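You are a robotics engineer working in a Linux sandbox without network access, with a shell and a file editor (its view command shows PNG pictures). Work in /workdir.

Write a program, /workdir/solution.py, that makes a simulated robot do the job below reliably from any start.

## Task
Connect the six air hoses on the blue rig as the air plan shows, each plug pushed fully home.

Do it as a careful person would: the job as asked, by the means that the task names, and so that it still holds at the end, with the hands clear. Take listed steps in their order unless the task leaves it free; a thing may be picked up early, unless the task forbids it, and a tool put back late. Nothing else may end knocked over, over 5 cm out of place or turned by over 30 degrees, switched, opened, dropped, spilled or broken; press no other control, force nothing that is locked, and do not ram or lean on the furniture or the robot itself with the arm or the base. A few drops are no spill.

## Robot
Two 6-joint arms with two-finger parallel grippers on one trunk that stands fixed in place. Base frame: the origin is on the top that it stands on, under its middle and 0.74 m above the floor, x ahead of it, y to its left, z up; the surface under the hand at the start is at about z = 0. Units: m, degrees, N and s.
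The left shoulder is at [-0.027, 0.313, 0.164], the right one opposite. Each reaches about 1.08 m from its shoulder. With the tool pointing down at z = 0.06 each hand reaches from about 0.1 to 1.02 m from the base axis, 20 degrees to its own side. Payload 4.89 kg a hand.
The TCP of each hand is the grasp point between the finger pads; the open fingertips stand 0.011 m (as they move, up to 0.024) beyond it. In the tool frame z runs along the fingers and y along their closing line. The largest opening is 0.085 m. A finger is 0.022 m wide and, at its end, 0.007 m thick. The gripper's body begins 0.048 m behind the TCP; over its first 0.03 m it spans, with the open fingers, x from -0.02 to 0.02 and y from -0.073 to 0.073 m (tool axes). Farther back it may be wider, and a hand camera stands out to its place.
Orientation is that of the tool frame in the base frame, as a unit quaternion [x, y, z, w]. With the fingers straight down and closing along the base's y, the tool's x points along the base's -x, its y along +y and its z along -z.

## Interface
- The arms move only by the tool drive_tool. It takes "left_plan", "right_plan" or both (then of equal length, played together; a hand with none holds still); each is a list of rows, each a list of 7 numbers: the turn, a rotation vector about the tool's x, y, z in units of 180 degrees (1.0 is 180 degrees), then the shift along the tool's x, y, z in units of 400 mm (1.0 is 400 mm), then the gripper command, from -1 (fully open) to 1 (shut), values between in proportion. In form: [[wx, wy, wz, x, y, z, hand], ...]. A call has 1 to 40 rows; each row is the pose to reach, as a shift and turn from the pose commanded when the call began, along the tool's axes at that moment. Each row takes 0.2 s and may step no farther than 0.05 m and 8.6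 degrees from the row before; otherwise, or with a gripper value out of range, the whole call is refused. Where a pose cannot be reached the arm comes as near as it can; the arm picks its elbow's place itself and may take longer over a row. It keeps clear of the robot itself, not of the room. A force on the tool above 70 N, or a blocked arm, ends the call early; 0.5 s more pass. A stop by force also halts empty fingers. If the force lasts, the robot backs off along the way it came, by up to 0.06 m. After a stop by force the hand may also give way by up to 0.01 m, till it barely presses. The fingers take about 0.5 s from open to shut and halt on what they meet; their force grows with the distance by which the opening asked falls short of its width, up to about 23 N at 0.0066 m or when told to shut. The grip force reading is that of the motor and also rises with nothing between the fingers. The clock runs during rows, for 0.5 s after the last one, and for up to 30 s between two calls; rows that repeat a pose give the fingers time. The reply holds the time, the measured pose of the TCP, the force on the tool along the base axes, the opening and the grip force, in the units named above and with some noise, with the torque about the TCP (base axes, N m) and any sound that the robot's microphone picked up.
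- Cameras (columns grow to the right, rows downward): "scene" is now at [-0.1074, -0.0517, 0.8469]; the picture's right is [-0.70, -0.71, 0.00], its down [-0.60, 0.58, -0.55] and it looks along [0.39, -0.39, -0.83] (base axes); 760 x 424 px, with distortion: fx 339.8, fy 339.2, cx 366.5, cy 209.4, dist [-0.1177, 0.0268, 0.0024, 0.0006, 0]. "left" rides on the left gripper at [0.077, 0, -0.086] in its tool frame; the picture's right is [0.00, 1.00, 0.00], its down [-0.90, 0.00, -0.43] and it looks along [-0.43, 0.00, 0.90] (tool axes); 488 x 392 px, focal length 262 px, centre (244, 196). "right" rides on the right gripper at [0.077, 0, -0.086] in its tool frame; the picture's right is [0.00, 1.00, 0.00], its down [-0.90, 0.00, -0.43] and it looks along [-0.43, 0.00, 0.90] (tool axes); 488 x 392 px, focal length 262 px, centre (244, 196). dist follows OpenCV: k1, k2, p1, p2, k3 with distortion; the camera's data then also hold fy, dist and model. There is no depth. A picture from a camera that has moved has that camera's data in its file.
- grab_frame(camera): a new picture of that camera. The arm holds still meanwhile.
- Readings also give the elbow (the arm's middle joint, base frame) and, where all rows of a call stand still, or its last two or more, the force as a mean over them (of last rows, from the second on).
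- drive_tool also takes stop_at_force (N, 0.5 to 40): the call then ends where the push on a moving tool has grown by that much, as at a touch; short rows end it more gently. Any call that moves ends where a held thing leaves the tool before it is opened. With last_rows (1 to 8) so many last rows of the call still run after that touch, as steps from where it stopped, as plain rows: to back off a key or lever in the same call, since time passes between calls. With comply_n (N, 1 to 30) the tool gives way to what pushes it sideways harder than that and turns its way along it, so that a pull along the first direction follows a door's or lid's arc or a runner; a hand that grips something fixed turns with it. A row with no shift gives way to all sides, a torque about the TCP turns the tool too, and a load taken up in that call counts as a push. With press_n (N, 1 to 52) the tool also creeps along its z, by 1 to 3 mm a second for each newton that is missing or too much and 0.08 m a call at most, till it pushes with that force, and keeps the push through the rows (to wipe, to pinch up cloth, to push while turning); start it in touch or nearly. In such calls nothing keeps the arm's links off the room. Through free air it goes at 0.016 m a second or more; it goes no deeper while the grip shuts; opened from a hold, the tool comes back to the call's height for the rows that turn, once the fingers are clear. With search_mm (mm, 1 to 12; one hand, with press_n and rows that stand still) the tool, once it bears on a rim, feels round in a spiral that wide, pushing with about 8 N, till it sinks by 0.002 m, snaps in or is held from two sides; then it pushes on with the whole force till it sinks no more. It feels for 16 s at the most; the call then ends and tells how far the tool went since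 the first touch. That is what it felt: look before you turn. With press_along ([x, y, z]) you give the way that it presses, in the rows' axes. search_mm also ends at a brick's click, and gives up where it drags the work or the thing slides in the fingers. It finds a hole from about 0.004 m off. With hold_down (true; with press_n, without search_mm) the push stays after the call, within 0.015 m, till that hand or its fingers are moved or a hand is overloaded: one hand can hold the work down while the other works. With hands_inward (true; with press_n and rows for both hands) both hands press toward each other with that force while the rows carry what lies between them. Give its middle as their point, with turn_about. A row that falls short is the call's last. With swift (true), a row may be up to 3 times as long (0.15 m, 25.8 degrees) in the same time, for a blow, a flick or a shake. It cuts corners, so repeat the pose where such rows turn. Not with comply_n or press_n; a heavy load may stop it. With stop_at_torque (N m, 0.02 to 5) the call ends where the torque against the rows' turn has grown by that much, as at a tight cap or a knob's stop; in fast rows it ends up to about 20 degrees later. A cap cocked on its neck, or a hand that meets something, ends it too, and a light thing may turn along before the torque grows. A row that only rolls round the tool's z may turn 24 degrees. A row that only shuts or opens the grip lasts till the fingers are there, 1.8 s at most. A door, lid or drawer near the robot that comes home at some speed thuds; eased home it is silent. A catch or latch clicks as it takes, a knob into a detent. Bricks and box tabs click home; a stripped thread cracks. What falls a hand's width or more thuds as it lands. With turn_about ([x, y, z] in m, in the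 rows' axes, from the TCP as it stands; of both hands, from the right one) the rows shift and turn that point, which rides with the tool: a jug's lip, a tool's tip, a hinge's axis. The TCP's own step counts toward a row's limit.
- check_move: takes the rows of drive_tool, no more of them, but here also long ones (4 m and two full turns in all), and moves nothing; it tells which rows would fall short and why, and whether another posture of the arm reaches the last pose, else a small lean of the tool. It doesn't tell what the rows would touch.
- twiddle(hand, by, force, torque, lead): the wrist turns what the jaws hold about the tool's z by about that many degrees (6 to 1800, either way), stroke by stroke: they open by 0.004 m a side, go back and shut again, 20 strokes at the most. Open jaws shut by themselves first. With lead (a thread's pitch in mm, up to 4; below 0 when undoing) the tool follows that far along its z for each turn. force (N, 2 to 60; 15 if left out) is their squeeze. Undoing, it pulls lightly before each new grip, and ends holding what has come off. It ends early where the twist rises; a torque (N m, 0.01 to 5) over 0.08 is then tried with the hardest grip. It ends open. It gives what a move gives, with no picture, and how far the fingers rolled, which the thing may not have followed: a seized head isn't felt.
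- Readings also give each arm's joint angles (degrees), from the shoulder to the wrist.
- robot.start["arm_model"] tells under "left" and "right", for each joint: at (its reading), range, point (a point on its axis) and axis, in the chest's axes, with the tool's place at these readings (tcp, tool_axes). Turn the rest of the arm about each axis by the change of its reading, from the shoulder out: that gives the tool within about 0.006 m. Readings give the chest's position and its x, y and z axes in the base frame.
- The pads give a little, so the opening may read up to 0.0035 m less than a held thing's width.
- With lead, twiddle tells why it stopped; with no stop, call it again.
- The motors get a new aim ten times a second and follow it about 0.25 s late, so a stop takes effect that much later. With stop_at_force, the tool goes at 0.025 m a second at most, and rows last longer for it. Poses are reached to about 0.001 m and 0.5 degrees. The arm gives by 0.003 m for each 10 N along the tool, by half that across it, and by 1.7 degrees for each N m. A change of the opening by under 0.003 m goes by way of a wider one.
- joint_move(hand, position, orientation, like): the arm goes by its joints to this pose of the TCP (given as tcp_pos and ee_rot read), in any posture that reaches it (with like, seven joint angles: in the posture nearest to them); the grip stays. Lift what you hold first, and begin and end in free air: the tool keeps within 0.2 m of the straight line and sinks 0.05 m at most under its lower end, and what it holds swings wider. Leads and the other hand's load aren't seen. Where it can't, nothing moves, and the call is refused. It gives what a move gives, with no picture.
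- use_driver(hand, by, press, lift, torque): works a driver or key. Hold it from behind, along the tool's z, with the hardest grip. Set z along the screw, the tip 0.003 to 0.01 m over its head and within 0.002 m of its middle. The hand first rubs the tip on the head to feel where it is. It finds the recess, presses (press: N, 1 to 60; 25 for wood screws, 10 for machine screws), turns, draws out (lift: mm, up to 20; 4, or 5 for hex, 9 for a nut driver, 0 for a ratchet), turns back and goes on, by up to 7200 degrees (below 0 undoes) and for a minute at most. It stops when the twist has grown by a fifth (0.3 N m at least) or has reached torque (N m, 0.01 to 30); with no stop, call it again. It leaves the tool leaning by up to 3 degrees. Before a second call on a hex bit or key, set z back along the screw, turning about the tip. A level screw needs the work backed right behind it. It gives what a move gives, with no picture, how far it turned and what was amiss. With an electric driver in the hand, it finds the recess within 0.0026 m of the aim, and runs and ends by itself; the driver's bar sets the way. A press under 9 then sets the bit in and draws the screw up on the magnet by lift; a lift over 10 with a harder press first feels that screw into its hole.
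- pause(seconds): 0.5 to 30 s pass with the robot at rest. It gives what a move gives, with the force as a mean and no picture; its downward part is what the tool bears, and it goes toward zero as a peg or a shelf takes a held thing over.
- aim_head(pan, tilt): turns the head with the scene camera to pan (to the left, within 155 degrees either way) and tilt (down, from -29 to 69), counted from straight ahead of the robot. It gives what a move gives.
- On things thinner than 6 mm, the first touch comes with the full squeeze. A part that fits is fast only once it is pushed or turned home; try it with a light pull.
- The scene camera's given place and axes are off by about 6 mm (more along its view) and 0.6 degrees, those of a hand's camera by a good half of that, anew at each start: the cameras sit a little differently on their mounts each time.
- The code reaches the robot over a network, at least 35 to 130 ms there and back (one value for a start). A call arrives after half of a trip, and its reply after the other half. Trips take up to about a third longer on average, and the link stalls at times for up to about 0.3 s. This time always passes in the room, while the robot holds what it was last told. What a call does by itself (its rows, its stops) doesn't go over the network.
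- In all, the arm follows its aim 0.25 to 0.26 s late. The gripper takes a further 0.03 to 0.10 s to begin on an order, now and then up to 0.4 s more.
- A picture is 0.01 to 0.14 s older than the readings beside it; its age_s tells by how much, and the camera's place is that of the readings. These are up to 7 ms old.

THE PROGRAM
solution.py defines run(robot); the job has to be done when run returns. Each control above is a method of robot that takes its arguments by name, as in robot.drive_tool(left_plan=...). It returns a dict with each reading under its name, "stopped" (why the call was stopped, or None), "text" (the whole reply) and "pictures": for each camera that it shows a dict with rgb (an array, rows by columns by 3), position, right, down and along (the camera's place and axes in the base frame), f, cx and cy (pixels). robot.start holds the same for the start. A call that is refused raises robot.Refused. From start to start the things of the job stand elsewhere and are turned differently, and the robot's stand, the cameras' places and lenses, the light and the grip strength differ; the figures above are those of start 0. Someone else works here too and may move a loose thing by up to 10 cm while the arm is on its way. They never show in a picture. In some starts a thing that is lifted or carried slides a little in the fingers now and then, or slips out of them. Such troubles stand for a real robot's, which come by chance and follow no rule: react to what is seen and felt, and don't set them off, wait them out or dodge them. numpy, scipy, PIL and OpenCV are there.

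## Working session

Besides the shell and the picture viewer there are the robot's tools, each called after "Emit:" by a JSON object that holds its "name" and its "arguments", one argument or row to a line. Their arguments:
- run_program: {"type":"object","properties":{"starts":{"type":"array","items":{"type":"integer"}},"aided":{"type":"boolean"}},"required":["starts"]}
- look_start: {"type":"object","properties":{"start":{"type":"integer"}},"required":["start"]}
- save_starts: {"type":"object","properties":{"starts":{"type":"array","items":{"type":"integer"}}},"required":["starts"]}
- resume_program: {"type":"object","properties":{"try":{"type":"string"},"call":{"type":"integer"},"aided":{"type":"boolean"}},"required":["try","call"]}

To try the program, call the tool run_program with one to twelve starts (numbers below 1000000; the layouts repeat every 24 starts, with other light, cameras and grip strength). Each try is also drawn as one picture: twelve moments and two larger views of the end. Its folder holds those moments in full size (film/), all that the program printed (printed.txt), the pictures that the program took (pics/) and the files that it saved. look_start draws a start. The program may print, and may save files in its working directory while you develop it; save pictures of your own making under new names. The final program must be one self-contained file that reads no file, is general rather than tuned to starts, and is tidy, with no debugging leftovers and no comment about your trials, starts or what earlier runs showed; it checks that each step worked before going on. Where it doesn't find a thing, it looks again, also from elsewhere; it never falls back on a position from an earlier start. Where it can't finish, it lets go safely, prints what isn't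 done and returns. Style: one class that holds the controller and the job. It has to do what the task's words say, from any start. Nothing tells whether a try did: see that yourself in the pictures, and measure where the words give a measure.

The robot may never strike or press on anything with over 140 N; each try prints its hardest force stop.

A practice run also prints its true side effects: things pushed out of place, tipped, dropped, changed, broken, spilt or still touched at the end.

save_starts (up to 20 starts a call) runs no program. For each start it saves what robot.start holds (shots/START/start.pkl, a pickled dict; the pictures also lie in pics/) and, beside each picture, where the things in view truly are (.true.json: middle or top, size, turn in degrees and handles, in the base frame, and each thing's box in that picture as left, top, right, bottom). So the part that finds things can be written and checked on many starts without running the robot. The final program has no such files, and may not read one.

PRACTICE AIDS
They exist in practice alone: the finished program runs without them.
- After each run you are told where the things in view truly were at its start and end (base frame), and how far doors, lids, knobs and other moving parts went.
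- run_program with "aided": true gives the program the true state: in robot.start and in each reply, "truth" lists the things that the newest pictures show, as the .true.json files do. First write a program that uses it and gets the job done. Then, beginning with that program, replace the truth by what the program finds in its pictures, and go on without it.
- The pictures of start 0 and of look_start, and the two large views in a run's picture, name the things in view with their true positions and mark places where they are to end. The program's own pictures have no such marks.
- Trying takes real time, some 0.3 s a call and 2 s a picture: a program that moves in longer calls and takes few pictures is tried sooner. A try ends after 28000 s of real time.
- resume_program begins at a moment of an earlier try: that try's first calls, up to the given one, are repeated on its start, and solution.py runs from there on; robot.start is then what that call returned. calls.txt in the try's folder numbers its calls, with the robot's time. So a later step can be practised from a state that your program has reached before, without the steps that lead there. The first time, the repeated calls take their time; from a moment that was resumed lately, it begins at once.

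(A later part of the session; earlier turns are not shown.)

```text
  orange cl[0.0] r 5 az280 lean20 f-1 c0.11 st175 k0 n67 0.5 0.5s | r BLOW az270 lean40 f-1 c0.01 from265 k0 n25 0.9 0.0s
  red    cl[0.0, 0.0] r 6 az260 lean48 f+1 c0.12 st155 k0 n126 2.5 3.4s | r GATE OPEN az290 lean62 f+1 c2.64 from230 k1 n45 0.9 33.2s
start 7 [ 0.3538 -0.5611  0.    ]
  green  cl[0.01, 0.02] r 3 az70 lean48 f+1 c0.64 st175 k0 n55 1.8 0.1s | r KNOCK az90 lean48 f+1 c0.01 from85 k0 n25 0.7 0.0s
  black  cl[0.0, 0.0] l 2 az90 lean30 f-1 c0.61 st-165 k0 n123 1.1 4.2s | r LIFT UP az290 lean20 f-1 c0.62 from240 k0 n47 0.7 0.3s
  blue   cl[0.0, 0.0] r 1 az100 lean48 f+1 c0.36 st-155 k0 n70 1.7 1.4s | r LIFT DOWN az270 lean40 f-1 c0.90 from235 k0 n39 0.9 0.5s
  yellow cl[0.0, 0.0] r 4 az280 lean30 f-1 c0.13 st175 k0 n61 1.3 0.1s | r GATE SHUT az240 lean48 f+1 c0.03 from250 k0 n32 0.6 0.0s
  orange cl[0.0, 0.0] r 5 az280 lean30 f-1 c0.22 st175 k0 n69 1.1 1.1s | r BLOW az270 lean40 f-1 c0.01 from265 k0 n25 0.7 0.0s
  red    cl[0.2, 0.17] r 6 az260 lean48 f+1 c1.48 st155 k0 n108 2.4 3.6s | r GATE OPEN az220 lean48 f+1 c0.71 from230 k0 n58 0.7 1.1s
start 8 [ 0.3036 -0.0105  0.    ]
  green  cl[0.0, 0.0] NONE 6 0.7 0.2s | l KNOCK az90 lean48 f+1 c0.16 from90 k0 n25 0.7 0.0s
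  black  cl[0.0, 0.0] l 2 az80 lean30 f-1 c0.47 st-175 k0 n119 1.3 3.0s | l LIFT UP az170 lean48 f+1 c0.29 from95 k0 n51 0.6 0.6s
  blue   cl[0.0, 0.0] l 1 az80 lean20 f-1 c0.84 st-175 k0 n117 0.6 4.2s | l LIFT DOWN az160 lean55 f+1 c0.43 from110 k0 n51 0.7 0.6s
  yellow cl[0.01, 0.0] NONE 0 0.5 0.0s | l GATE SHUT az310 lean40 f-1 c0.36 from270 k0 n34 0.9 0.0s
  orange cl[0.0, 0.0] NONE 8 1.1 0.2s | l BLOW az280 lean48 f+1 c0.01 from270 k0 n25 1.2 0.0s
  red    cl[0.08, 0.0] r 6 az190 lean30 f-1 c2.81 st135 k0 n67 1.0 2.3s | r GATE OPEN az100 lean62 f+1 c1.50 from60 k0 n49 1.0 0.9s
start 12 [ 0.2033 -0.0094  0.    ]
  green  cl[0.0, 0.0] l 3 az70 lean40 f-1 c0.66 st175 k0 n61 0.6 0.4s | l KNOCK az60 lean48 f+1 c0.05 from85 k0 n29 0.5 0.0s
  black  cl[0.0, 0.0] l 2 az80 lean20 f-1 c1.14 st-175 k0 n122 0.6 3.8s | l LIFT UP az50 lean55 f+1 c0.73 from95 k0 n39 0.9 0.3s
  blue   cl[0.2, 0.04] NONE 0 0.4 0.0s | l LIFT DOWN az50 lean62 f+1 c3.21 from90 k0 n39 0.7 0.4s
  yellow cl[0.05, 0.01] NONE 0 0.4 0.0s | l GATE SHUT az340 lean40 f-1 c0.91 from270 k0 n45 0.9 0.0s
  orange cl[0.13, 0.0] NONE 2 0.7 0.1s | l BLOW az280 lean55 f+1 c0.42 from270 k0 n25 0.9 0.0s
  red    cl[0.0, 0.0] NONE 2 0.6 0.0s | NONE 21 0.8 143.0s
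start 13 [ 0.2544 -0.0601  0.    ]
  green  cl[0.0, 0.0] NONE 0 0.6 0.0s | l KNOCK az80 lean48 f+1 c0.16 from90 k0 n25 0.6 0.0s
  black  cl[0.1, 0.14] l LIFT UP az50 lean20 f-1 c2.55 st-75 k0 n106 0.7 3.1s | r 2 az300 lean62 f+1 c1.02 from300 k0 n44 0.9 1.1s
  blue   cl[0.0, 0.0] r 1 az90 lean30 f-1 c0.39 st-165 k0 n108 1.3 5.8s | r LIFT DOWN az300 lean48 f+1 c1.18 from240 k0 n45 1.2 0.4s
  yellow cl[0.0, 0.0] r 4 az280 lean20 f-1 c0.98 st175 k0 n63 0.8 1.0s | r GATE SHUT az170 lean30 f-1 c0.67 from190 k0 n32 1.2 0.0s
  orange cl[0.09, 0.06] NONE 0 0.6 0.1s | r BLOW az300 lean30 f-1 c0.38 from285 k0 n26 1.3 0.0s
  red    cl[0.37, 0.4] l 6 az70 lean55 f+1 c5.31 st155 k3 n74 2.2 1.2s | l GATE OPEN az100 lean62 f+1 c2.14 from65 k0 n46 1.4 0.7s
start 14 [ 0.3545 -0.4597  0.    ]
  green  cl[0.0, 0.0] r 3 az250 lean20 f-1 c0.32 st145 k0 n128 1.1 2.4s | r KNOCK az70 lean48 f+1 c0.02 from55 k0 n26 0.5 0.0s
  black  cl[0.0, 0.0] NONE 6 0.7 0.1s | r LIFT UP az100 lean48 f+1 c0.17 from90 k0 n38 0.7 0.5s
  blue   cl[0.0, 0.0] r 1 az100 lean48 f+1 c0.14 st-155 k0 n74 1.2 1.3s | r LIFT DOWN az90 lean40 f-1 c0.93 from115 k0 n36 0.8 0.5s
  yellow cl[0.0, 0.0] r 4 az280 lean20 f-1 c0.41 st175 k0 n66 0.7 0.1s | r GATE SHUT az250 lean48 f+1 c0.06 from265 k0 n32 0.9 0.0s
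  orange cl[0.01, 0.01] r 5 az280 lean30 f-1 c0.24 st175 k0 n67 0.8 0.8s | r BLOW az270 lean40 f-1 c0.01 from265 k0 n25 0.8 0.0s
  red    cl[0.0, 0.0] r 6 az260 lean30 f-1 c0.17 st155 k0 n122 1.8 6.8s | r GATE OPEN az280 lean40 f-1 c1.10 from245 k0 n36 1.1 0.5s
start 21 [ 0.3538 -0.3598  0.    ]
  green  cl[0.0, 0.0] l 3 az60 lean62 f+1 c0.60 st165 k0 n75 1.0 0.1s | l KNOCK az80 lean48 f+1 c0.01 from75 k0 n25 0.6 0.0s
  black  cl[0.0, 0.0] l 2 az90 lean20 f-1 c0.27 st-165 k0 n127 0.9 2.9s | l LIFT UP az90 lean30 f-1 c0.38 from105 k0 n37 0.7 0.4s
  blue   cl[0.0, 0.0] r 1 az100 lean48 f+1 c0.43 st-155 k0 n95 1.2 2.3s | r LIFT DOWN az90 lean40 f-1 c1.00 from115 k0 n39 0.8 0.3s
  yellow cl[0.01, 0.0] r 4 az290 lean48 f+1 c0.15 st-175 k0 n52 1.8 0.1s | r GATE SHUT az300 lean40 f-1 c0.32 from275 k0 n32 1.0 0.0s
  orange cl[0.0, 0.1] r 5 az280 lean40 f-1 c0.93 st175 k0 n50 1.2 0.1s | r BLOW az270 lean40 f-1 c0.01 from265 k0 n25 1.1 0.0s
  red    cl[0.0, 0.0] r 6 az260 lean48 f+1 c0.07 st155 k0 n109 3.3 3.3s | r GATE OPEN az290 lean62 f+1 c2.68 from230 k1 n47 1.1 32.1s
```

```bash
cd /workdir; wc -l src/* dev/*; cat src/a_head.py
```

```text
   234 src/a_head.py
   350 src/b_motion.py
   153 src/c_plugs.py
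   309 src/d_job.py
    23 dev/ba.py
    39 dev/base.py
    28 dev/cam.py
   363 dev/core1.py
    12 dev/d.py
    13 dev/e1.py
    18 dev/e2.py
    28 dev/f1.py
    37 dev/hook.py
    58 dev/kin.py
     4 dev/logp.py
    16 dev/mont.py
    27 dev/o1.py
    34 dev/o2.py
    20 dev/p1.py
    34 dev/p2.py
    17 dev/p3.py
    29 dev/p4.py
    23 dev/q1.py
    20 dev/s1.py
    14 dev/t1.py
    26 dev/t2.py
    13 dev/t3.py
    25 dev/t4.py
    19 dev/t5.py
    35 dev/t6.py
  2021 total
"""Connects six air hoses on the blue rig as the air plan shows."""
import re
from functools import lru_cache
from types import SimpleNamespace

import cv2
import numpy as np
from scipy.optimize import least_squares
from scipy.spatial.transform import Rotation

HANDS = ("left", "right")
UP = np.array([0.0, 0.0, 1.0])

# The right arm; the left one is its mirror image.
MIRROR = np.array([1.0, -1.0, 1.0])
SHOULDER = np.array([0.06, -0.42, 0.164])
JOINT_LOW = np.radians([-165, -90, 16, -60, 18, -168])
JOINT_HIGH = np.radians([165, 107, 160, 267, 162, 168])
JOINT_WEIGHT = np.array([1.6, 1.6, 1.2, 0.8, 0.6, 0.4])
FULL_GAP = 0.085
CAMERA_AT = np.array([0.077, 0.0, -0.086])
CAMERA_TILT = np.radians(25.5)

# The air plan, from the middle of the rig outward: the valve and the port of each hose.
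PLAN = {"green": ("3", "KNOCK"), "black": ("2", "LIFT UP"), "blue": ("1", "LIFT DOWN"),
        "yellow": ("4", "GATE SHUT"), "orange": ("5", "BLOW"), "red": ("6", "GATE OPEN")}

# The rig, from the middle of its plate: ports, and blocks as x, x, y, y, top.
PORTS = {
    "1": (0.069, 0.110, 0.070), "2": (0.069, 0.066, 0.070), "3": (0.069, 0.022, 0.070),
    "4": (0.069, -0.022, 0.070), "5": (0.069, -0.066, 0.070), "6": (0.069, -0.110, 0.070),
    "KNOCK": (-0.012, 0.070, 0.054), "BLOW": (-0.012, -0.064, 0.054),
    "LIFT UP": (-0.089, 0.099, 0.044), "LIFT DOWN": (-0.089, 0.045, 0.044),
    "GATE OPEN": (-0.089, -0.037, 0.044), "GATE SHUT": (-0.089, -0.091, 0.044),
}
PLATE = (-0.130, 0.130, -0.140, 0.140, 0.006)
SOLENOIDS = (0.087, 0.108, -0.126, 0.126, 0.056)
BLOCKS = [
    (0.036, 0.087, -0.128, 0.128, 0.070),
    (-0.043, 0.003, 0.044, 0.093, 0.054), (-0.043, 0.003, -0.089, -0.040, 0.054),
    (-0.119, -0.074, 0.021, 0.121, 0.044), (-0.119, -0.074, -0.115, -0.015, 0.044),
]
RIG_BOXES = [PLATE, SOLENOIDS] + BLOCKS

# Hue in degrees and saturation, against the white of the rig's blocks.
TINTS = {"blue": (221, 0.60), "green": (135, 0.52), "yellow": (46, 0.72), "orange": (23.5, 0.76), "red": (0.5, 0.68),
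         "brass": (40.5, 0.68)}
# A plug's parts from its shoulder toward its tip: start, end, radius.
STEM, SLEEVE, CONE, STUB = (0, 0.030, 0.00375), (-0.024, 0, 0.007), (-0.032, -0.024, 0.0047), (-0.045, -0.032, 0.003)
PLUG_WIDTH = 0.014
HOSE_LENGTH = 0.31
# Ways to hold a plug: the tool's lean from square to it in degrees, and 1 with the camera toward its tip.
GRIPS = [(20, -1), (30, -1), (40, -1), (48, 1), (55, 1), (62, 1)]
GRASP_GAP = 0.026
# How far from the first plug the second one is stood on the block.
STAND = 0.023

# The robot's mast as spheres: x, y, z, radius.
MAST = np.vstack([[(0, 0, 0.0, 0.06), (0, 0, 0.05, 0.055), (-0.02, 0, 0.105, 0.04), (0.03, 0, 0.107, 0.036),
                   (0.068, 0, 0.107, 0.036)], np.linspace((0.005, 0, 0.1, 0.031), (-0.16, 0, 0.92, 0.031), 24)])


def unit(v):
    v = np.asarray(v, float)
    return v / np.maximum(np.linalg.norm(v, axis=-1, keepdims=True), 1e-12)


def heading(degrees):
    """Level unit vectors at these azimuths."""
    a = np.radians(degrees)
    return np.stack([np.cos(a), np.sin(a), np.zeros_like(a)], -1)


def frame(z, x):
    """Rotation matrices with this z axis and an x axis as near to the given one as can be."""
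    z, x = np.broadcast_arrays(unit(z), np.asarray(x, float))
    x = unit(x - z * (x * z).sum(-1, keepdims=True))
    return np.stack([x, np.cross(z, x), z], -1)


def distances(points, others):
    squared = (points * points).sum(-1)[..., None] + (others * others).sum(-1) - 2 * points @ others.T
    return np.sqrt(np.maximum(squared, 0))


def off_spheres(points, spheres):
    """The distance of each point from the nearest of these spheres, given as rows of x, y, z, radius."""
    return (distances(points, spheres[:, :3]) - spheres[:, 3]).min(-1, initial=1.0)


def box_distance(points, box):
    """Signed distance from a box that stands on the ground, given as x, x, y, y, top."""
    x, y, z = np.moveaxis(points, -1, 0)
    dx, dy, dz = np.maximum(box[0] - x, x - box[1]), np.maximum(box[2] - y, y - box[3]), z - box[4]
    outside = np.sqrt(np.maximum(dx, 0) ** 2 + np.maximum(dy, 0) ** 2 + np.maximum(dz, 0) ** 2)
    return outside + np.minimum(np.maximum(np.maximum(dx, dy), dz), 0)


def link_axes(q):
    """The right arm's directions: up, shoulder axis, upper arm, forearm, wrist link, tool z, x and y."""
    pan, lift, elbow, bend, swing, roll = [q[..., i, None] for i in range(6)]
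    out = heading(np.degrees(pan[..., 0]))
    normal = np.cross(UP, out)
    upper = out * np.sin(lift) + UP * np.cos(lift)
    fore = out * np.sin(lift + elbow) + UP * np.cos(lift + elbow)
    wrist = out * np.cos(lift + elbow - bend) - UP * np.sin(lift + elbow - bend)
    z = normal * np.cos(swing) + np.cross(normal, wrist) * np.sin(swing)
    x = -wrist * np.cos(roll) - np.cross(z, wrist) * np.sin(roll)
    return np.stack([0 * out + UP, normal, upper, fore, wrist, z, x, np.cross(z, x)], -2)


def forward(hand, q):
    axes = link_axes(np.asarray(q, float))
    mirror = MIRROR if hand == "left" else 1.0
    p = SHOULDER + np.array([0, 0.134, 0.425, 0.392, 0.1, 0.242, 0, 0]) @ axes
    return p * mirror, frame(axes[..., 5, :] * mirror, axes[..., 6, :] * mirror)


def inverse(hand, p, rot):
    """Joint angles for tool poses, in the elbow-up posture; not a number where out of reach."""
    mirror = MIRROR if hand == "left" else 1.0
    x, z = rot[..., 0] * mirror, rot[..., 2] * mirror
    w = p * mirror - 0.242 * z - SHOULDER
    with np.errstate(invalid="ignore", divide="ignore"):
        pan = np.arctan2(w[..., 1], w[..., 0]) - np.arcsin(0.134 / np.hypot(w[..., 0], w[..., 1]))
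        out = heading(np.degrees(pan))
        normal = np.cross(UP, out)
        wrist = unit(np.cross(z, normal))
        v = w - 0.1 * wrist
        reach, rise = (v * out).sum(-1), v[..., 2]
        elbow = np.arccos((reach ** 2 + rise ** 2 - 0.425 ** 2 - 0.392 ** 2) / (2 * 0.425 * 0.392))
        lift = np.arctan2(reach, rise) - np.arctan2(0.392 * np.sin(elbow), 0.425 + 0.392 * np.cos(elbow))
        bend = (lift + elbow - np.arctan2(-wrist[..., 2], (wrist * out).sum(-1)) + 1.33) % (2 * np.pi) - 1.33
        roll = np.arctan2(-(x * np.cross(z, wrist)).sum(-1), -(x * wrist).sum(-1))
        swing = np.arccos((z * normal).sum(-1))
        return np.stack([wrap(pan), lift, elbow, bend, swing, roll], -1)


def finger_reach(gap):
    """How far the fingertips stand beyond the TCP at this opening."""
    return np.sqrt(0.0575 ** 2 - (0.037 - (0.0854 - gap) / 2) ** 2) - 0.033


@lru_cache(maxsize=None)
def arm_model(gap):
    """The arm as spheres: part (base, upper arm, forearm, wrist, hand, finger), weights of link_axes, radius."""
    def chain(part, start, end, radius, count):
        return [[part, *c, *[0] * (8 - len(c)), radius] for c in np.linspace(start, end, count)]

    wrist = [0, 0.134, 0.425, 0.392, 0.1]
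    tip, half = finger_reach(gap), gap / 2
    hand = [(4, 0, 0, -0.115, 0.040), (4, 0, 0, -0.092, 0.038), (4, 0.083, 0, -0.099, 0.022),
            (4, 0.055, 0, -0.117, 0.014)]
    for s in (-1, 1):
        hand += [(4, 0, s * 0.047, -0.072, 0.020), (4, 0, s * (0.034 + 0.5 * half), tip - 0.068, 0.015),
                 (4, 0, s * (0.006 + 0.6 * half), tip - 0.062, 0.018), (4, 0, s * (0.017 + half), tip - 0.047, 0.015)]
        for x in (-0.007, 0.007):
            hand += [(5, x, s * (0.008 + half), tip - 0.028, 0.008), (5, x, s * (0.005 + half), tip - 0.015, 0.005),
                     (5, x, s * (0.004 + half), tip - 0.004, 0.004)]
    table = np.array(
        chain(0, [-0.13], [0.02], 0.062, 4)
        + chain(1, [0, 0.05], [0, 0.155], 0.062, 3) + chain(1, [0, 0.138, 0.05], [0, 0.138, 0.375], 0.052, 7)
        + chain(2, [0, 0.02, 0.425], [0, 0.155, 0.425], 0.062, 3)
        + chain(2, [0, 0.007, 0.425, 0.06], [0, 0.007, 0.425, 0.35], 0.042, 7)
        + chain(3, [0, -0.013, 0.425, 0.392], [0, 0.095, 0.425, 0.392], 0.043, 3)
        + chain(3, wrist[:4] + [-0.015], wrist[:4] + [0.06], 0.043, 3)
        + chain(3, wrist + [-0.02], wrist + [0.10], 0.042, 4)
        + [[part, *wrist, 0.242 + z, x, y, radius] for part, x, y, z, radius in hand])
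    return table[:, 0], table[:, 1:9], table[:, 9]


def arm_spheres(hand, q, gap):
    part, weights, radius = arm_model(gap)
    return part, (SHOULDER + weights @ link_axes(q)) * (MIRROR if hand == "left" else 1.0), radius


def project(view, points):
    c = (np.asarray(points, float) - view.pos) @ view.rot.T
    depth = np.maximum(c[..., 2], 1e-3)
    x, y = c[..., 0] / depth, c[..., 1] / depth
    if view.dist.any():
        k1, k2, p1, p2, k3 = view.dist
        r2 = np.minimum(x * x + y * y, 2.5)
        k = 1 + r2 * (k1 + r2 * (k2 + r2 * k3))
        x, y = x * k + 2 * p1 * x * y + p2 * (r2 + 2 * x * x), y * k + p1 * (r2 + 2 * y * y) + 2 * p2 * x * y
    return np.stack([view.lens[0, 0] * x + view.lens[0, 2], view.lens[1, 1] * y + view.lens[1, 2]], -1)


def rays(view, pixels):
    flat = cv2.undistortPoints(np.asarray(pixels, float).reshape(-1, 1, 2), view.lens, view.dist)[:, 0]
    return unit(np.column_stack([flat, np.ones(len(flat))]) @ view.rot).reshape(np.shape(pixels)[:-1] + (3,))


def sample(image, pixels):
    """The image's values at these pixel positions; zero outside it."""
    flat = np.clip(pixels, -9, 9999).astype(np.float32).reshape(-1, 2)
    grid = np.concatenate([flat, np.zeros((-len(flat) % 1024, 2), np.float32)]).reshape(-1, 1024, 2)
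    out = cv2.remap(image, grid, None, cv2.INTER_LINEAR).reshape((-1,) + image.shape[2:])
    return out[:len(flat)].reshape(pixels.shape[:-1] + image.shape[2:])


def ramp(value, low, high):
    return np.clip((value - low) / (high - low), 0, 1)


def plug_frame(azimuth, pitch):
    """Axes of a held plug (toward the hand's side, across, toward the tip); it points down at pitch 0."""
    level, pitch = heading(np.degrees(azimuth)), np.asarray(pitch)[..., None]
    return frame(level * np.sin(pitch) - UP * np.cos(pitch), level * np.cos(pitch) + UP * np.sin(pitch))


def grip_pose(lean, face, deep):
    """The tool's place and axes in the plug's frame; unless deep, the fingers end above the sleeve's far side."""
    s, c = np.sin(np.radians(lean)), np.cos(np.radians(lean))
    z = np.array([-c, 0, s])
    fingertip = np.array([0.011 * s - (0.011 if deep else 0.006), 0, -0.004 - 0.011 * c])
    return fingertip - finger_reach(PLUG_WIDTH) * z, frame(z, face * np.array([s, 0, c]))


def hose_curve(start, end, end_way=UP):
    """The arch of a hose that rises from start and meets end along end_way."""
    t = np.linspace(0, 1, 31)[:, None]
    rise = np.linspace(0.02, 0.25, 47)[:, None, None]
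    curves = ((1 - t) ** 3 * start + 3 * t * (1 - t) ** 2 * (start + rise * UP)
              + 3 * t ** 2 * (1 - t) * (end + rise * end_way) + t ** 3 * end)
    return curves[np.abs(np.linalg.norm(np.diff(curves, axis=1), axis=-1).sum(-1) - HOSE_LENGTH).argmin()]


def wrap(angle):
    return (angle + np.pi) % (2 * np.pi) - np.pi


class Failed(Exception):
    """A step did not work."""
```

```bash
cd /workdir; cat src/b_motion.py
```

```text
class HoseJob:
    def __init__(self, robot):
        self.robot, self.state = robot, robot.start
        self.aim = {hand: self.pose(hand) for hand in HANDS}
        self.gap = {hand: FULL_GAP for hand in HANDS}
        self.mount = {camera: np.zeros(6) for camera in HANDS + ("scene",)}
        self.white = {camera: np.ones(3, np.float32) for camera in HANDS + ("scene",)}
        self.rig = None
        self.rig_fit = {}
        self.refused = {hand: [] for hand in HANDS}
        self.parking = {}
        self.seated = {}
        self.hoses = {}
        self.loose = {}
        self.missed = []
        self.overview = []
        self.working = None
        self.rng = np.random.default_rng(0)

    # ------------------------------------------------------------------ the room

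    def pose(self, hand):
        return np.array(self.state[hand + "_tcp_pos"]), Rotation.from_quat(self.state[hand + "_ee_rot"]).as_matrix()

    def joints(self, hand):
        return inverse(hand, *self.aim[hand])

    def port(self, name, hand=None):
        """Where a port is, as measured with this hand's camera."""
        if hand not in self.rig_fit:
            return self.rig + PORTS[name]
        fit = self.rig_fit[hand]
        return fit[:3] + Rotation.from_rotvec(fit[3:]).apply(PORTS[name])

    def body(self, hand, q=None):
        """An arm as it stands, or at these joint angles, as rows of x, y, z, radius."""
        _, centres, radius = arm_spheres(hand, self.joints(hand) if q is None else q, max(self.gap[hand], PLUG_WIDTH))
        return np.column_stack([centres, radius])

    def seated_plugs(self, hand):
        """The plugs that are home, as rows of x, y, z, radius."""
        return np.reshape([(*self.port(name, hand) + UP * z, radius) for name in self.seated
                           for z, radius in ((0.007, 0.0075), (0.017, 0.0075), (0.028, 0.0055))], (-1, 4))

    def hose_points(self, but=None):
        """The hoses that stand on the rig, as rows of x, y, z, radius."""
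        return np.reshape([(*p, 0.003) for colour, hose in self.hoses.items() if colour != but for p in hose], (-1, 4))

    def off_rig(self, points):
        return np.min([box_distance(points - self.rig, box) for box in RIG_BOXES], 0)

    def off_card(self, points):
        x, y, z = np.moveaxis(points - self.rig, -1, 0)
        return 0.91 * box_distance(np.stack([x - 0.45 * z, y, z], -1), (0.128, 1.0, -0.33, 0.33, 0.27))

    def margins(self, hand, q, gap=None, room=0.0, alone=False, but=None):
        """The arm's free distance from each kind of obstacle, in columns.

        With room, further columns ask for that much more, also from the hoses but one.
        Alone, the other arm counts as parked.
        """
        flat = np.reshape(q, (-1, 6))
        out = np.full((len(flat), 16), -1.0)
        valid = np.flatnonzero(np.all((flat >= JOINT_LOW) & (flat <= JOINT_HIGH), -1))
        second = HANDS[hand == "left"]
        other = self.body(second, self.parking.get(second) if alone else None)
        for rows in np.array_split(valid, len(valid) // 400 + 1) if len(valid) else []:
            part, p, r = arm_spheres(hand, flat[rows], max(self.gap[hand] if gap is None else gap, PLUG_WIDTH))
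            rel, moving, outer, links = p - self.rig, part > 0, part > 2, r + np.where(part < 4, 0.012, 0.0)
            own = np.linalg.norm(p[:, outer, None] - p[:, None, part < 3], axis=-1) - r[part < 3]
            refused = np.reshape(self.refused[hand] + [np.full(6, 9.0)], (-1, 6))
            table, rig, mast, arm, *rest, hoses = [m.min(-1) for m in (
                (p[..., 2] - links)[:, outer],
                self.off_rig(p[:, outer]) - links[outer],
                off_spheres(p, MAST) - r - np.where(part < 4, 0.03, 0.012),
                off_spheres(p, other) - r - 0.05,
                (np.minimum(0.366 - rel[..., 0], rel[..., 1] + 0.516) - r)[:, moving],
                (box_distance(rel, (-1.5, -0.495, -0.6, -0.12, 0.92)) - r)[:, moving],
                (self.off_card(p) - links)[:, moving],
                own[..., part[part < 3] < 2].min(-1) - r[outer] - 0.035,
                (own[..., part[part < 3] == 2].min(-1) - r[outer] - 0.025)[:, part[outer] > 3],
                0.2 * distances(flat[rows] * JOINT_WEIGHT, refused * JOINT_WEIGHT) - 0.025,
                off_spheres(p[:, outer], self.seated_plugs(hand)) - links[outer],
                off_spheres(p[:, outer], self.hose_points(but) if room else MAST[:0]) - r[outer])]
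            out[rows] = np.column_stack([table, rig, mast, arm, *rest, table - room, rig - room, mast - room / 3,
                                         arm - room / 2, hoses - room])
        return out.reshape(np.shape(q)[:-1] + (16,))

    def clearance(self, hand, q, **options):
        return self.margins(hand, q, **options).min(-1)

    # ------------------------------------------------------------------ moving

    def route(self, start, goal, scale, margins, turns=600):
        """Fine steps from start to goal with no margin below zero, by a tree from each end; None if none is found.

        A margin that is below zero at an end may be as low near that end.
        """
        ends = np.array([start, goal]) * scale
        slack = np.minimum(margins(ends / scale) - 0.002, 0)
        if slack.min() < -0.5:
            return None

        def edge(a, b):
            return np.linspace(a, b, int(np.abs(b - a).max() / 0.035) + 2)

        def free(steps):
            near = ramp(np.abs(steps[:, None] - ends).max(-1), 0.8, 0.25)
            return (margins(steps / scale) >= (near[..., None] * slack).min(1)).all(-1)

        path = list(ends) if free(edge(*ends)).all() else None
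        trees = [[[ends[0]]], [[ends[1]]]]
        for turn in range(0 if path else turns):
            tree, far_tree = trees[turn % 2], trees[1 - turn % 2]
            target = ends[0] + (ends[1] - ends[0]) * self.rng.random() + self.rng.normal(size=len(start)) * (0.2 + turn / 300)
            branch = min(tree, key=lambda nodes: np.linalg.norm(nodes[-1] - target))
            steps = edge(branch[-1], target)[:30]
            last = np.argmin(np.append(free(steps), False)) - 2
            if last < 1:
                continue
            tree.append(branch + [steps[last]])
            far = min(far_tree, key=lambda nodes: np.linalg.norm(nodes[-1] - steps[last]))
            if free(edge(steps[last], far[-1])).all():
                path = (tree[-1] + far[::-1])[::-1 if turn % 2 else 1]
                for _ in range(40):
                    s, t = np.sort(self.rng.uniform(0, len(path) - 1, 2))
                    a, b = [path[int(u)] + u % 1 * (path[int(u) + 1] - path[int(u)]) for u in (s, t)]
                    if int(s) < int(t) and free(edge(a, b)).all():
                        path = path[:int(s) + 1] + [a, b] + path[int(t) + 1:]
                break
        return path and np.concatenate([edge(a, b)[1:] for a, b in zip(path, path[1:])]) / scale

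    def rows(self, hand, points, rots):
        p0, r0 = self.aim[hand]
        grip = np.full(len(points), np.clip(1 - 2 * self.gap[hand] / FULL_GAP, -1, 1))
        turns = Rotation.from_matrix(r0.T @ rots).as_rotvec() / np.pi
        return {hand + "_plan": np.column_stack([turns, (points - p0) @ r0 / 0.4, grip]).tolist()}

    def drive(self, hand, points, rots, **options):
        """Sends tool poses as one call. Returns whether the call ran to its end."""
        self.state = self.robot.drive_tool(**self.rows(hand, points, rots), **options)
        short = re.search(r"out of reach.*?row (\d+)", self.state["text"])
        if short:
            row = min(int(short[1]), len(points) - 1)
            self.refused[hand].append(np.nan_to_num(inverse(hand, points[row], rots[row])))
        whole = not short and not self.state["stopped"]
        self.aim[hand] = (points[-1], rots[-1]) if whole and "press_n" not in options else self.pose(hand)
        return whole

    def follow(self, hand, points, rots, speed=1.0):
        """Drives along finely spaced tool poses in rows that are as long as the speed allows."""
        keep, last = [], self.aim[hand]
        for k in range(len(points) - 1):
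            turn = Rotation.from_matrix(last[1].T @ rots[k + 1]).magnitude()
            if np.linalg.norm(points[k + 1] - last[0]) > 0.04 * speed or turn > np.radians(8) * speed:
                keep.append(k)
                last = points[k], rots[k]
        keep += [len(points) - 1] * 2
        return all(self.drive(hand, points[keep[k:k + 40]], rots[keep[k:k + 40]]) for k in range(0, len(keep), 40))

    def go(self, hand, goal, room=0.03):
        """Takes the empty hand to these joint angles on a path that keeps clear of everything."""
        for share in (1, 1, 0.5, 0.2, 0.2):
            steps = self.route(self.joints(hand), goal, JOINT_WEIGHT, lambda q: self.margins(hand, q, room=room * share))
            if steps is None:
                continue
            if self.follow(hand, *forward(hand, steps)):
                return
            if self.state["stopped"]:
                raise Failed("the %s arm was stopped: %s" % (hand, self.state["stopped"]))
        raise Failed("no free way for the %s arm" % hand)

    def line(self, hand, p=None, rot=None, gap=None, step=0.03, hold=1, **options):
        """A straight move, or with no pose a change of the opening alone."""
        p0, r0 = self.aim[hand]
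        p, rot = p0 if p is None else p, r0 if rot is None else rot
        if gap is not None:
            self.gap[hand] = gap
        turn = Rotation.from_matrix(r0.T @ rot).as_rotvec()
        count = max(1, int(np.ceil(max(np.linalg.norm(p - p0) / step, np.linalg.norm(turn) / np.radians(6)))))
        t = np.minimum(np.arange(1, count + hold + 1) / count, 1)[:, None]
        return self.drive(hand, p0 + t * (p - p0), r0 @ Rotation.from_rotvec(t * turn).as_matrix(), **options)

    def choose_parking(self):
        """For each arm, a raised posture out of the other one's way."""
        q = np.radians([[pan, lift, elbow, lift + elbow + tilt, swing, 0] for pan in range(-120, 31, 10)
                        for lift, elbow in ((-10, 60), (0, 40), (-20, 60)) for tilt in (0, 45) for swing in (90, 130)])
        for hand in HANDS:
            lane = np.linspace(self.body(HANDS[hand == "left"])[0, :3], self.rig, 8) * [1, 1, 0] + UP * 0.45
            part, centres, radius = arm_spheres(hand, q, FULL_GAP)
            away = (distances(centres, lane).min(-1) - radius)[:, part > 2].min(-1)
            merit = np.minimum(away, 0.42) + 5 * np.minimum(self.clearance(hand, q, alone=True), 0.025)
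            self.parking[hand] = q[np.argmax(merit - 0.01 * np.abs(q - np.radians([0, -10, 60, 50, 90, 0])).sum(-1))]

    def park(self, hand):
        if np.abs(self.parking[hand] - self.joints(hand)).max() > 0.05:
            self.go(hand, self.parking[hand])

    # ------------------------------------------------------------------ looking

    def view_of(self, camera, picture):
        u, _, vt = np.linalg.svd(np.array([picture["right"], picture["down"], picture["along"]], float))
        lens = np.array([[picture["f"], 0, picture["cx"] - 0.5], [0, picture.get("fy", picture["f"]), picture["cy"] - 0.5],
                         [0, 0, 1]])
        view = SimpleNamespace(camera=camera, rgb=picture["rgb"], given=(np.array(picture["position"], float), u @ vt),
                               lens=lens, dist=np.array(picture.get("dist", np.zeros(5)), float), maps={})
        self.place(view, self.mount[camera])
        spheres = np.vstack([self.body(hand) for hand in HANDS] + [MAST])
        offset, radius = spheres[:, :3] - view.pos, spheres[:, 3] * 1.15 + 0.001
        distance = np.linalg.norm(offset, axis=1)
        outside = distance > radius + (0.1 if camera == "scene" else 0.012)
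        height, width = view.rgb.shape[:2]
        pixels = np.stack(np.meshgrid(np.arange(1.5, width, 4), np.arange(1.5, height, 4)), -1)
        hidden = (rays(view, pixels) @ offset[outside].T > np.sqrt(distance[outside] ** 2 - radius[outside] ** 2)).any(-1)
        view.clear = cv2.resize(1 - hidden.astype(np.float32), (width, height))
        return view

    @staticmethod
    def place(view, mount):
        pos, rot = view.given
        view.pos, view.rot = pos + mount[:3] @ rot, Rotation.from_rotvec(mount[3:]).as_matrix() @ rot

    def look(self, camera):
        return self.view_of(camera, self.robot.grab_frame(camera=camera)["pictures"][camera])

    def look_at(self, hand, targets, ranges, elevations, cost=None, room=0.03):
        """Takes a picture of some points from a free vantage: near, unhidden and low in cost(way back, camera axes)."""
        targets = np.atleast_2d(targets)
        azimuth, elevation, roll, distance = np.reshape(
            np.meshgrid(np.arange(0, 360, 20), np.radians(elevations), np.arange(0, 360, 45), ranges), (4, -1))
        back = heading(azimuth) * np.cos(elevation)[:, None] + UP * np.sin(elevation)[:, None]
        eye = targets.mean(0) + back * distance[:, None]
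        axes = frame(-back, heading(azimuth + 90)) @ frame(UP, heading(roll))
        rot = axes @ Rotation.from_rotvec([0, CAMERA_TILT - (0.17 if self.gap[hand] < 0.05 else 0.04), 0]).as_matrix()
        q = inverse(hand, eye - rot @ CAMERA_AT, rot)
        total = 0.2 * np.abs((q - self.joints(hand)) * JOINT_WEIGHT).max(-1) + 4 * (distance - ranges[0])
        total = total + (cost(back, axes) if cost else 0)
        total[~np.all((q >= JOINT_LOW) & (q <= JOINT_HIGH), -1)] = np.inf
        order = np.argsort(total)[:np.isfinite(total).sum()]
        fixed = np.vstack([self.body(HANDS[hand == "left"]), MAST, self.seated_plugs(hand)])
        for k in range(0, len(order), 400):
            free = order[k:k + 400][self.clearance(hand, q[order[k:k + 400]], room=room) > 0.004]
            if len(free) == 0:
                continue
            part, own, radius = arm_spheres(hand, q[free], max(self.gap[hand], PLUG_WIDTH))
            centres = np.concatenate([own, np.tile(fixed[:, :3], (len(free), 1, 1))], 1) - eye[free, None]
            radius, length = np.append(radius, fixed[:, 3]), np.linalg.norm(centres, axis=-1)[:, None]
            sight = targets - eye[free, None]
            along = unit(sight) @ centres.transpose(0, 2, 1)
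            between = (along > 0.03) & (along < np.linalg.norm(sight, axis=-1, keepdims=True))
            hidden = (between & (length ** 2 - along ** 2 < (1.2 * radius) ** 2)).any(-1)
            self.go(hand, q[free[np.argmin(total[free] + 4 * hidden.mean(-1))]], room)
            return self.look(hand)
        return None

    # ------------------------------------------------------------------ the rig

    def find_rig(self):
        """Finds the blue plate with its white blocks; the head looks round if the first pictures don't show it."""
        x, y = np.mgrid[-0.2:0.95:0.005, -1.1:1.1:0.005]
        grid = np.stack([*np.mgrid[-32:33, -34:35] * 0.005, np.full((65, 69), -1.0)], -1)
        plate = (box_distance(grid, PLATE) < -0.002) & np.all([box_distance(grid, b) > 0.004 for b in RIG_BOXES[1:]], 0)
        layers = [(PLATE[4], plate - 0.7 * (box_distance(grid, PLATE) > 0.003))]
        layers += [(block[4], -1.0 * (box_distance(grid, block) < -0.003)) for block in BLOCKS]
        views = [self.view_of(camera, picture) for camera, picture in self.state["pictures"].items()]
        score = np.zeros(x.shape)
        for pan in (0, -50, 50, None):
            for view in views:
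                rgb = cv2.GaussianBlur(view.rgb.astype(np.float32), (0, 0), 0.7) + 6
                blue = ramp(np.log(rgb[..., 2] / rgb[..., 0]), 0.2, 0.5) * view.clear
                for z, kernel in layers:
                    seen = sample(blue, project(view, np.stack([x, y, 0 * x + z], -1)))
                    score += cv2.filter2D(seen, -1, kernel / plate.sum(), borderType=cv2.BORDER_CONSTANT)
            if score.max() > 0.22:
                self.rig = np.array([x.flat[score.argmax()], y.flat[score.argmax()], 0.0])
                return
            if pan is not None:
                self.state = self.robot.aim_head(pan=pan, tilt=55)
                views = [self.look("scene")]
        raise Failed("the rig was not found")

    def port_scores(self, view, reach):
        """For each port, how well a blue ring fits at each half millimetre round its expected place."""
        rgb = view.rgb.astype(np.float32) + 8
        blue = np.log(rgb[..., 2] / rgb[..., 0])
        radius = np.hypot(*np.mgrid[-24:25, -24:25]) * 0.0005
        ring = ((radius > 0.0046) & (radius < 0.0078)) - 0.4 * ((radius >= 0.0078) & (radius < 0.0098))
        ring = cv2.GaussianBlur(ring.astype(np.float32), (0, 0), 1.2)
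        n = 24 + round(reach / 0.0005)
        grid = np.stack([*np.mgrid[-n:n + 1, -n:n + 1] * 0.0005, np.zeros((2 * n + 1, 2 * n + 1))], -1)
        return {name: cv2.matchTemplate(sample(blue, project(view, self.port(name, view.camera) + grid)), ring,
                                        cv2.TM_CCOEFF_NORMED) for name in PORTS}

    def spot_ports(self, view, reach):
        """The pixel positions of the ports that a picture shows clearly."""
        found = {}
        for name, score in self.port_scores(view, reach).items():
            i, j = np.unravel_index(score.argmax(), score.shape)
            if score[i, j] > 0.8 and 0 < min(i, j) and max(i, j) < len(score) - 1:
                shift = [k - len(score) // 2 + 0.5 * (a - c) / (a - 2 * b + c)
                         for k, (a, b, c) in ((i, score[i - 1:i + 2, j]), (j, score[i, j - 1:j + 2]))]
                found[name] = project(view, self.port(name, view.camera) + np.append(shift, 0) * 0.0005)
        return found

    def calibrate(self, hand):
        """Measures the rig's pose and the seat of this hand's camera from pictures of the ports."""
        views = []

        def novelty(back, axes):
            likeness = [(axes[..., 0] @ -v.rot[1]) * 0.5 + 2 * back @ -v.rot[2] for v in views]
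            return np.max(likeness, 0) if views else -2 * back[:, 2]

        def errors(x):
            self.rig_fit[hand] = x[:6]
            out = [x[2:3] / 0.01, x[3:5] / 0.01, x[6:9] / 0.03, x[9:] / 0.05]
            for view, found in zip(views, spots):
                self.place(view, x[6:])
                out += [project(view, self.port(name, hand)) - pixel for name, pixel in found.items()]
            return np.concatenate(out)

        x = np.r_[self.rig, np.zeros(9)]
        for _ in range(7):
            view = self.look_at(hand, [self.port(name) for name in PORTS], (0.3, 0.37), (50, 65, 85), novelty, 0.06)
            if view is None:
                break
            if not views:
                total = sum(cv2.dilate(s, np.ones((5, 5))) for s in self.port_scores(view, 0.035).values())
                x[:2] += (np.array(np.unravel_index(total.argmax(), total.shape)) - len(total) // 2) * 0.0005
                self.rig_fit[hand] = x[:6]
            views.append(view)
            spots = [self.spot_ports(v, 0.012) for v in views]
            x = least_squares(errors, x, loss="soft_l1", f_scale=0.3, x_scale="jac").x
            spread = np.median(np.abs(errors(x)))
            self.rig, self.mount[hand] = np.append(x[:2], 0), x[6:]
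            if sum(len(found) >= 6 for found in spots) >= 4 and spread < 0.4:
                self.balance(hand, views)
                return views
        self.rig_fit.pop(hand, None)
        self.mount[hand] = np.zeros(6)
        return []

    def balance(self, camera, views):
        """Takes the camera's white from the tops of the blocks."""
        spots = np.array([self.port(name, camera) + (0.003, side, 0) for name in PORTS for side in (-0.014, 0.014)])
        seen = np.vstack([sample(view.rgb * (view.clear[..., None] > 0.9), project(view, spots)) for view in views])
        seen = seen[(seen.max(1) < 245) & (seen.min(1) > 30)].astype(np.float32)
        if len(seen):
            self.white[camera] = np.median(seen / seen[:, 1:2], 0)
```

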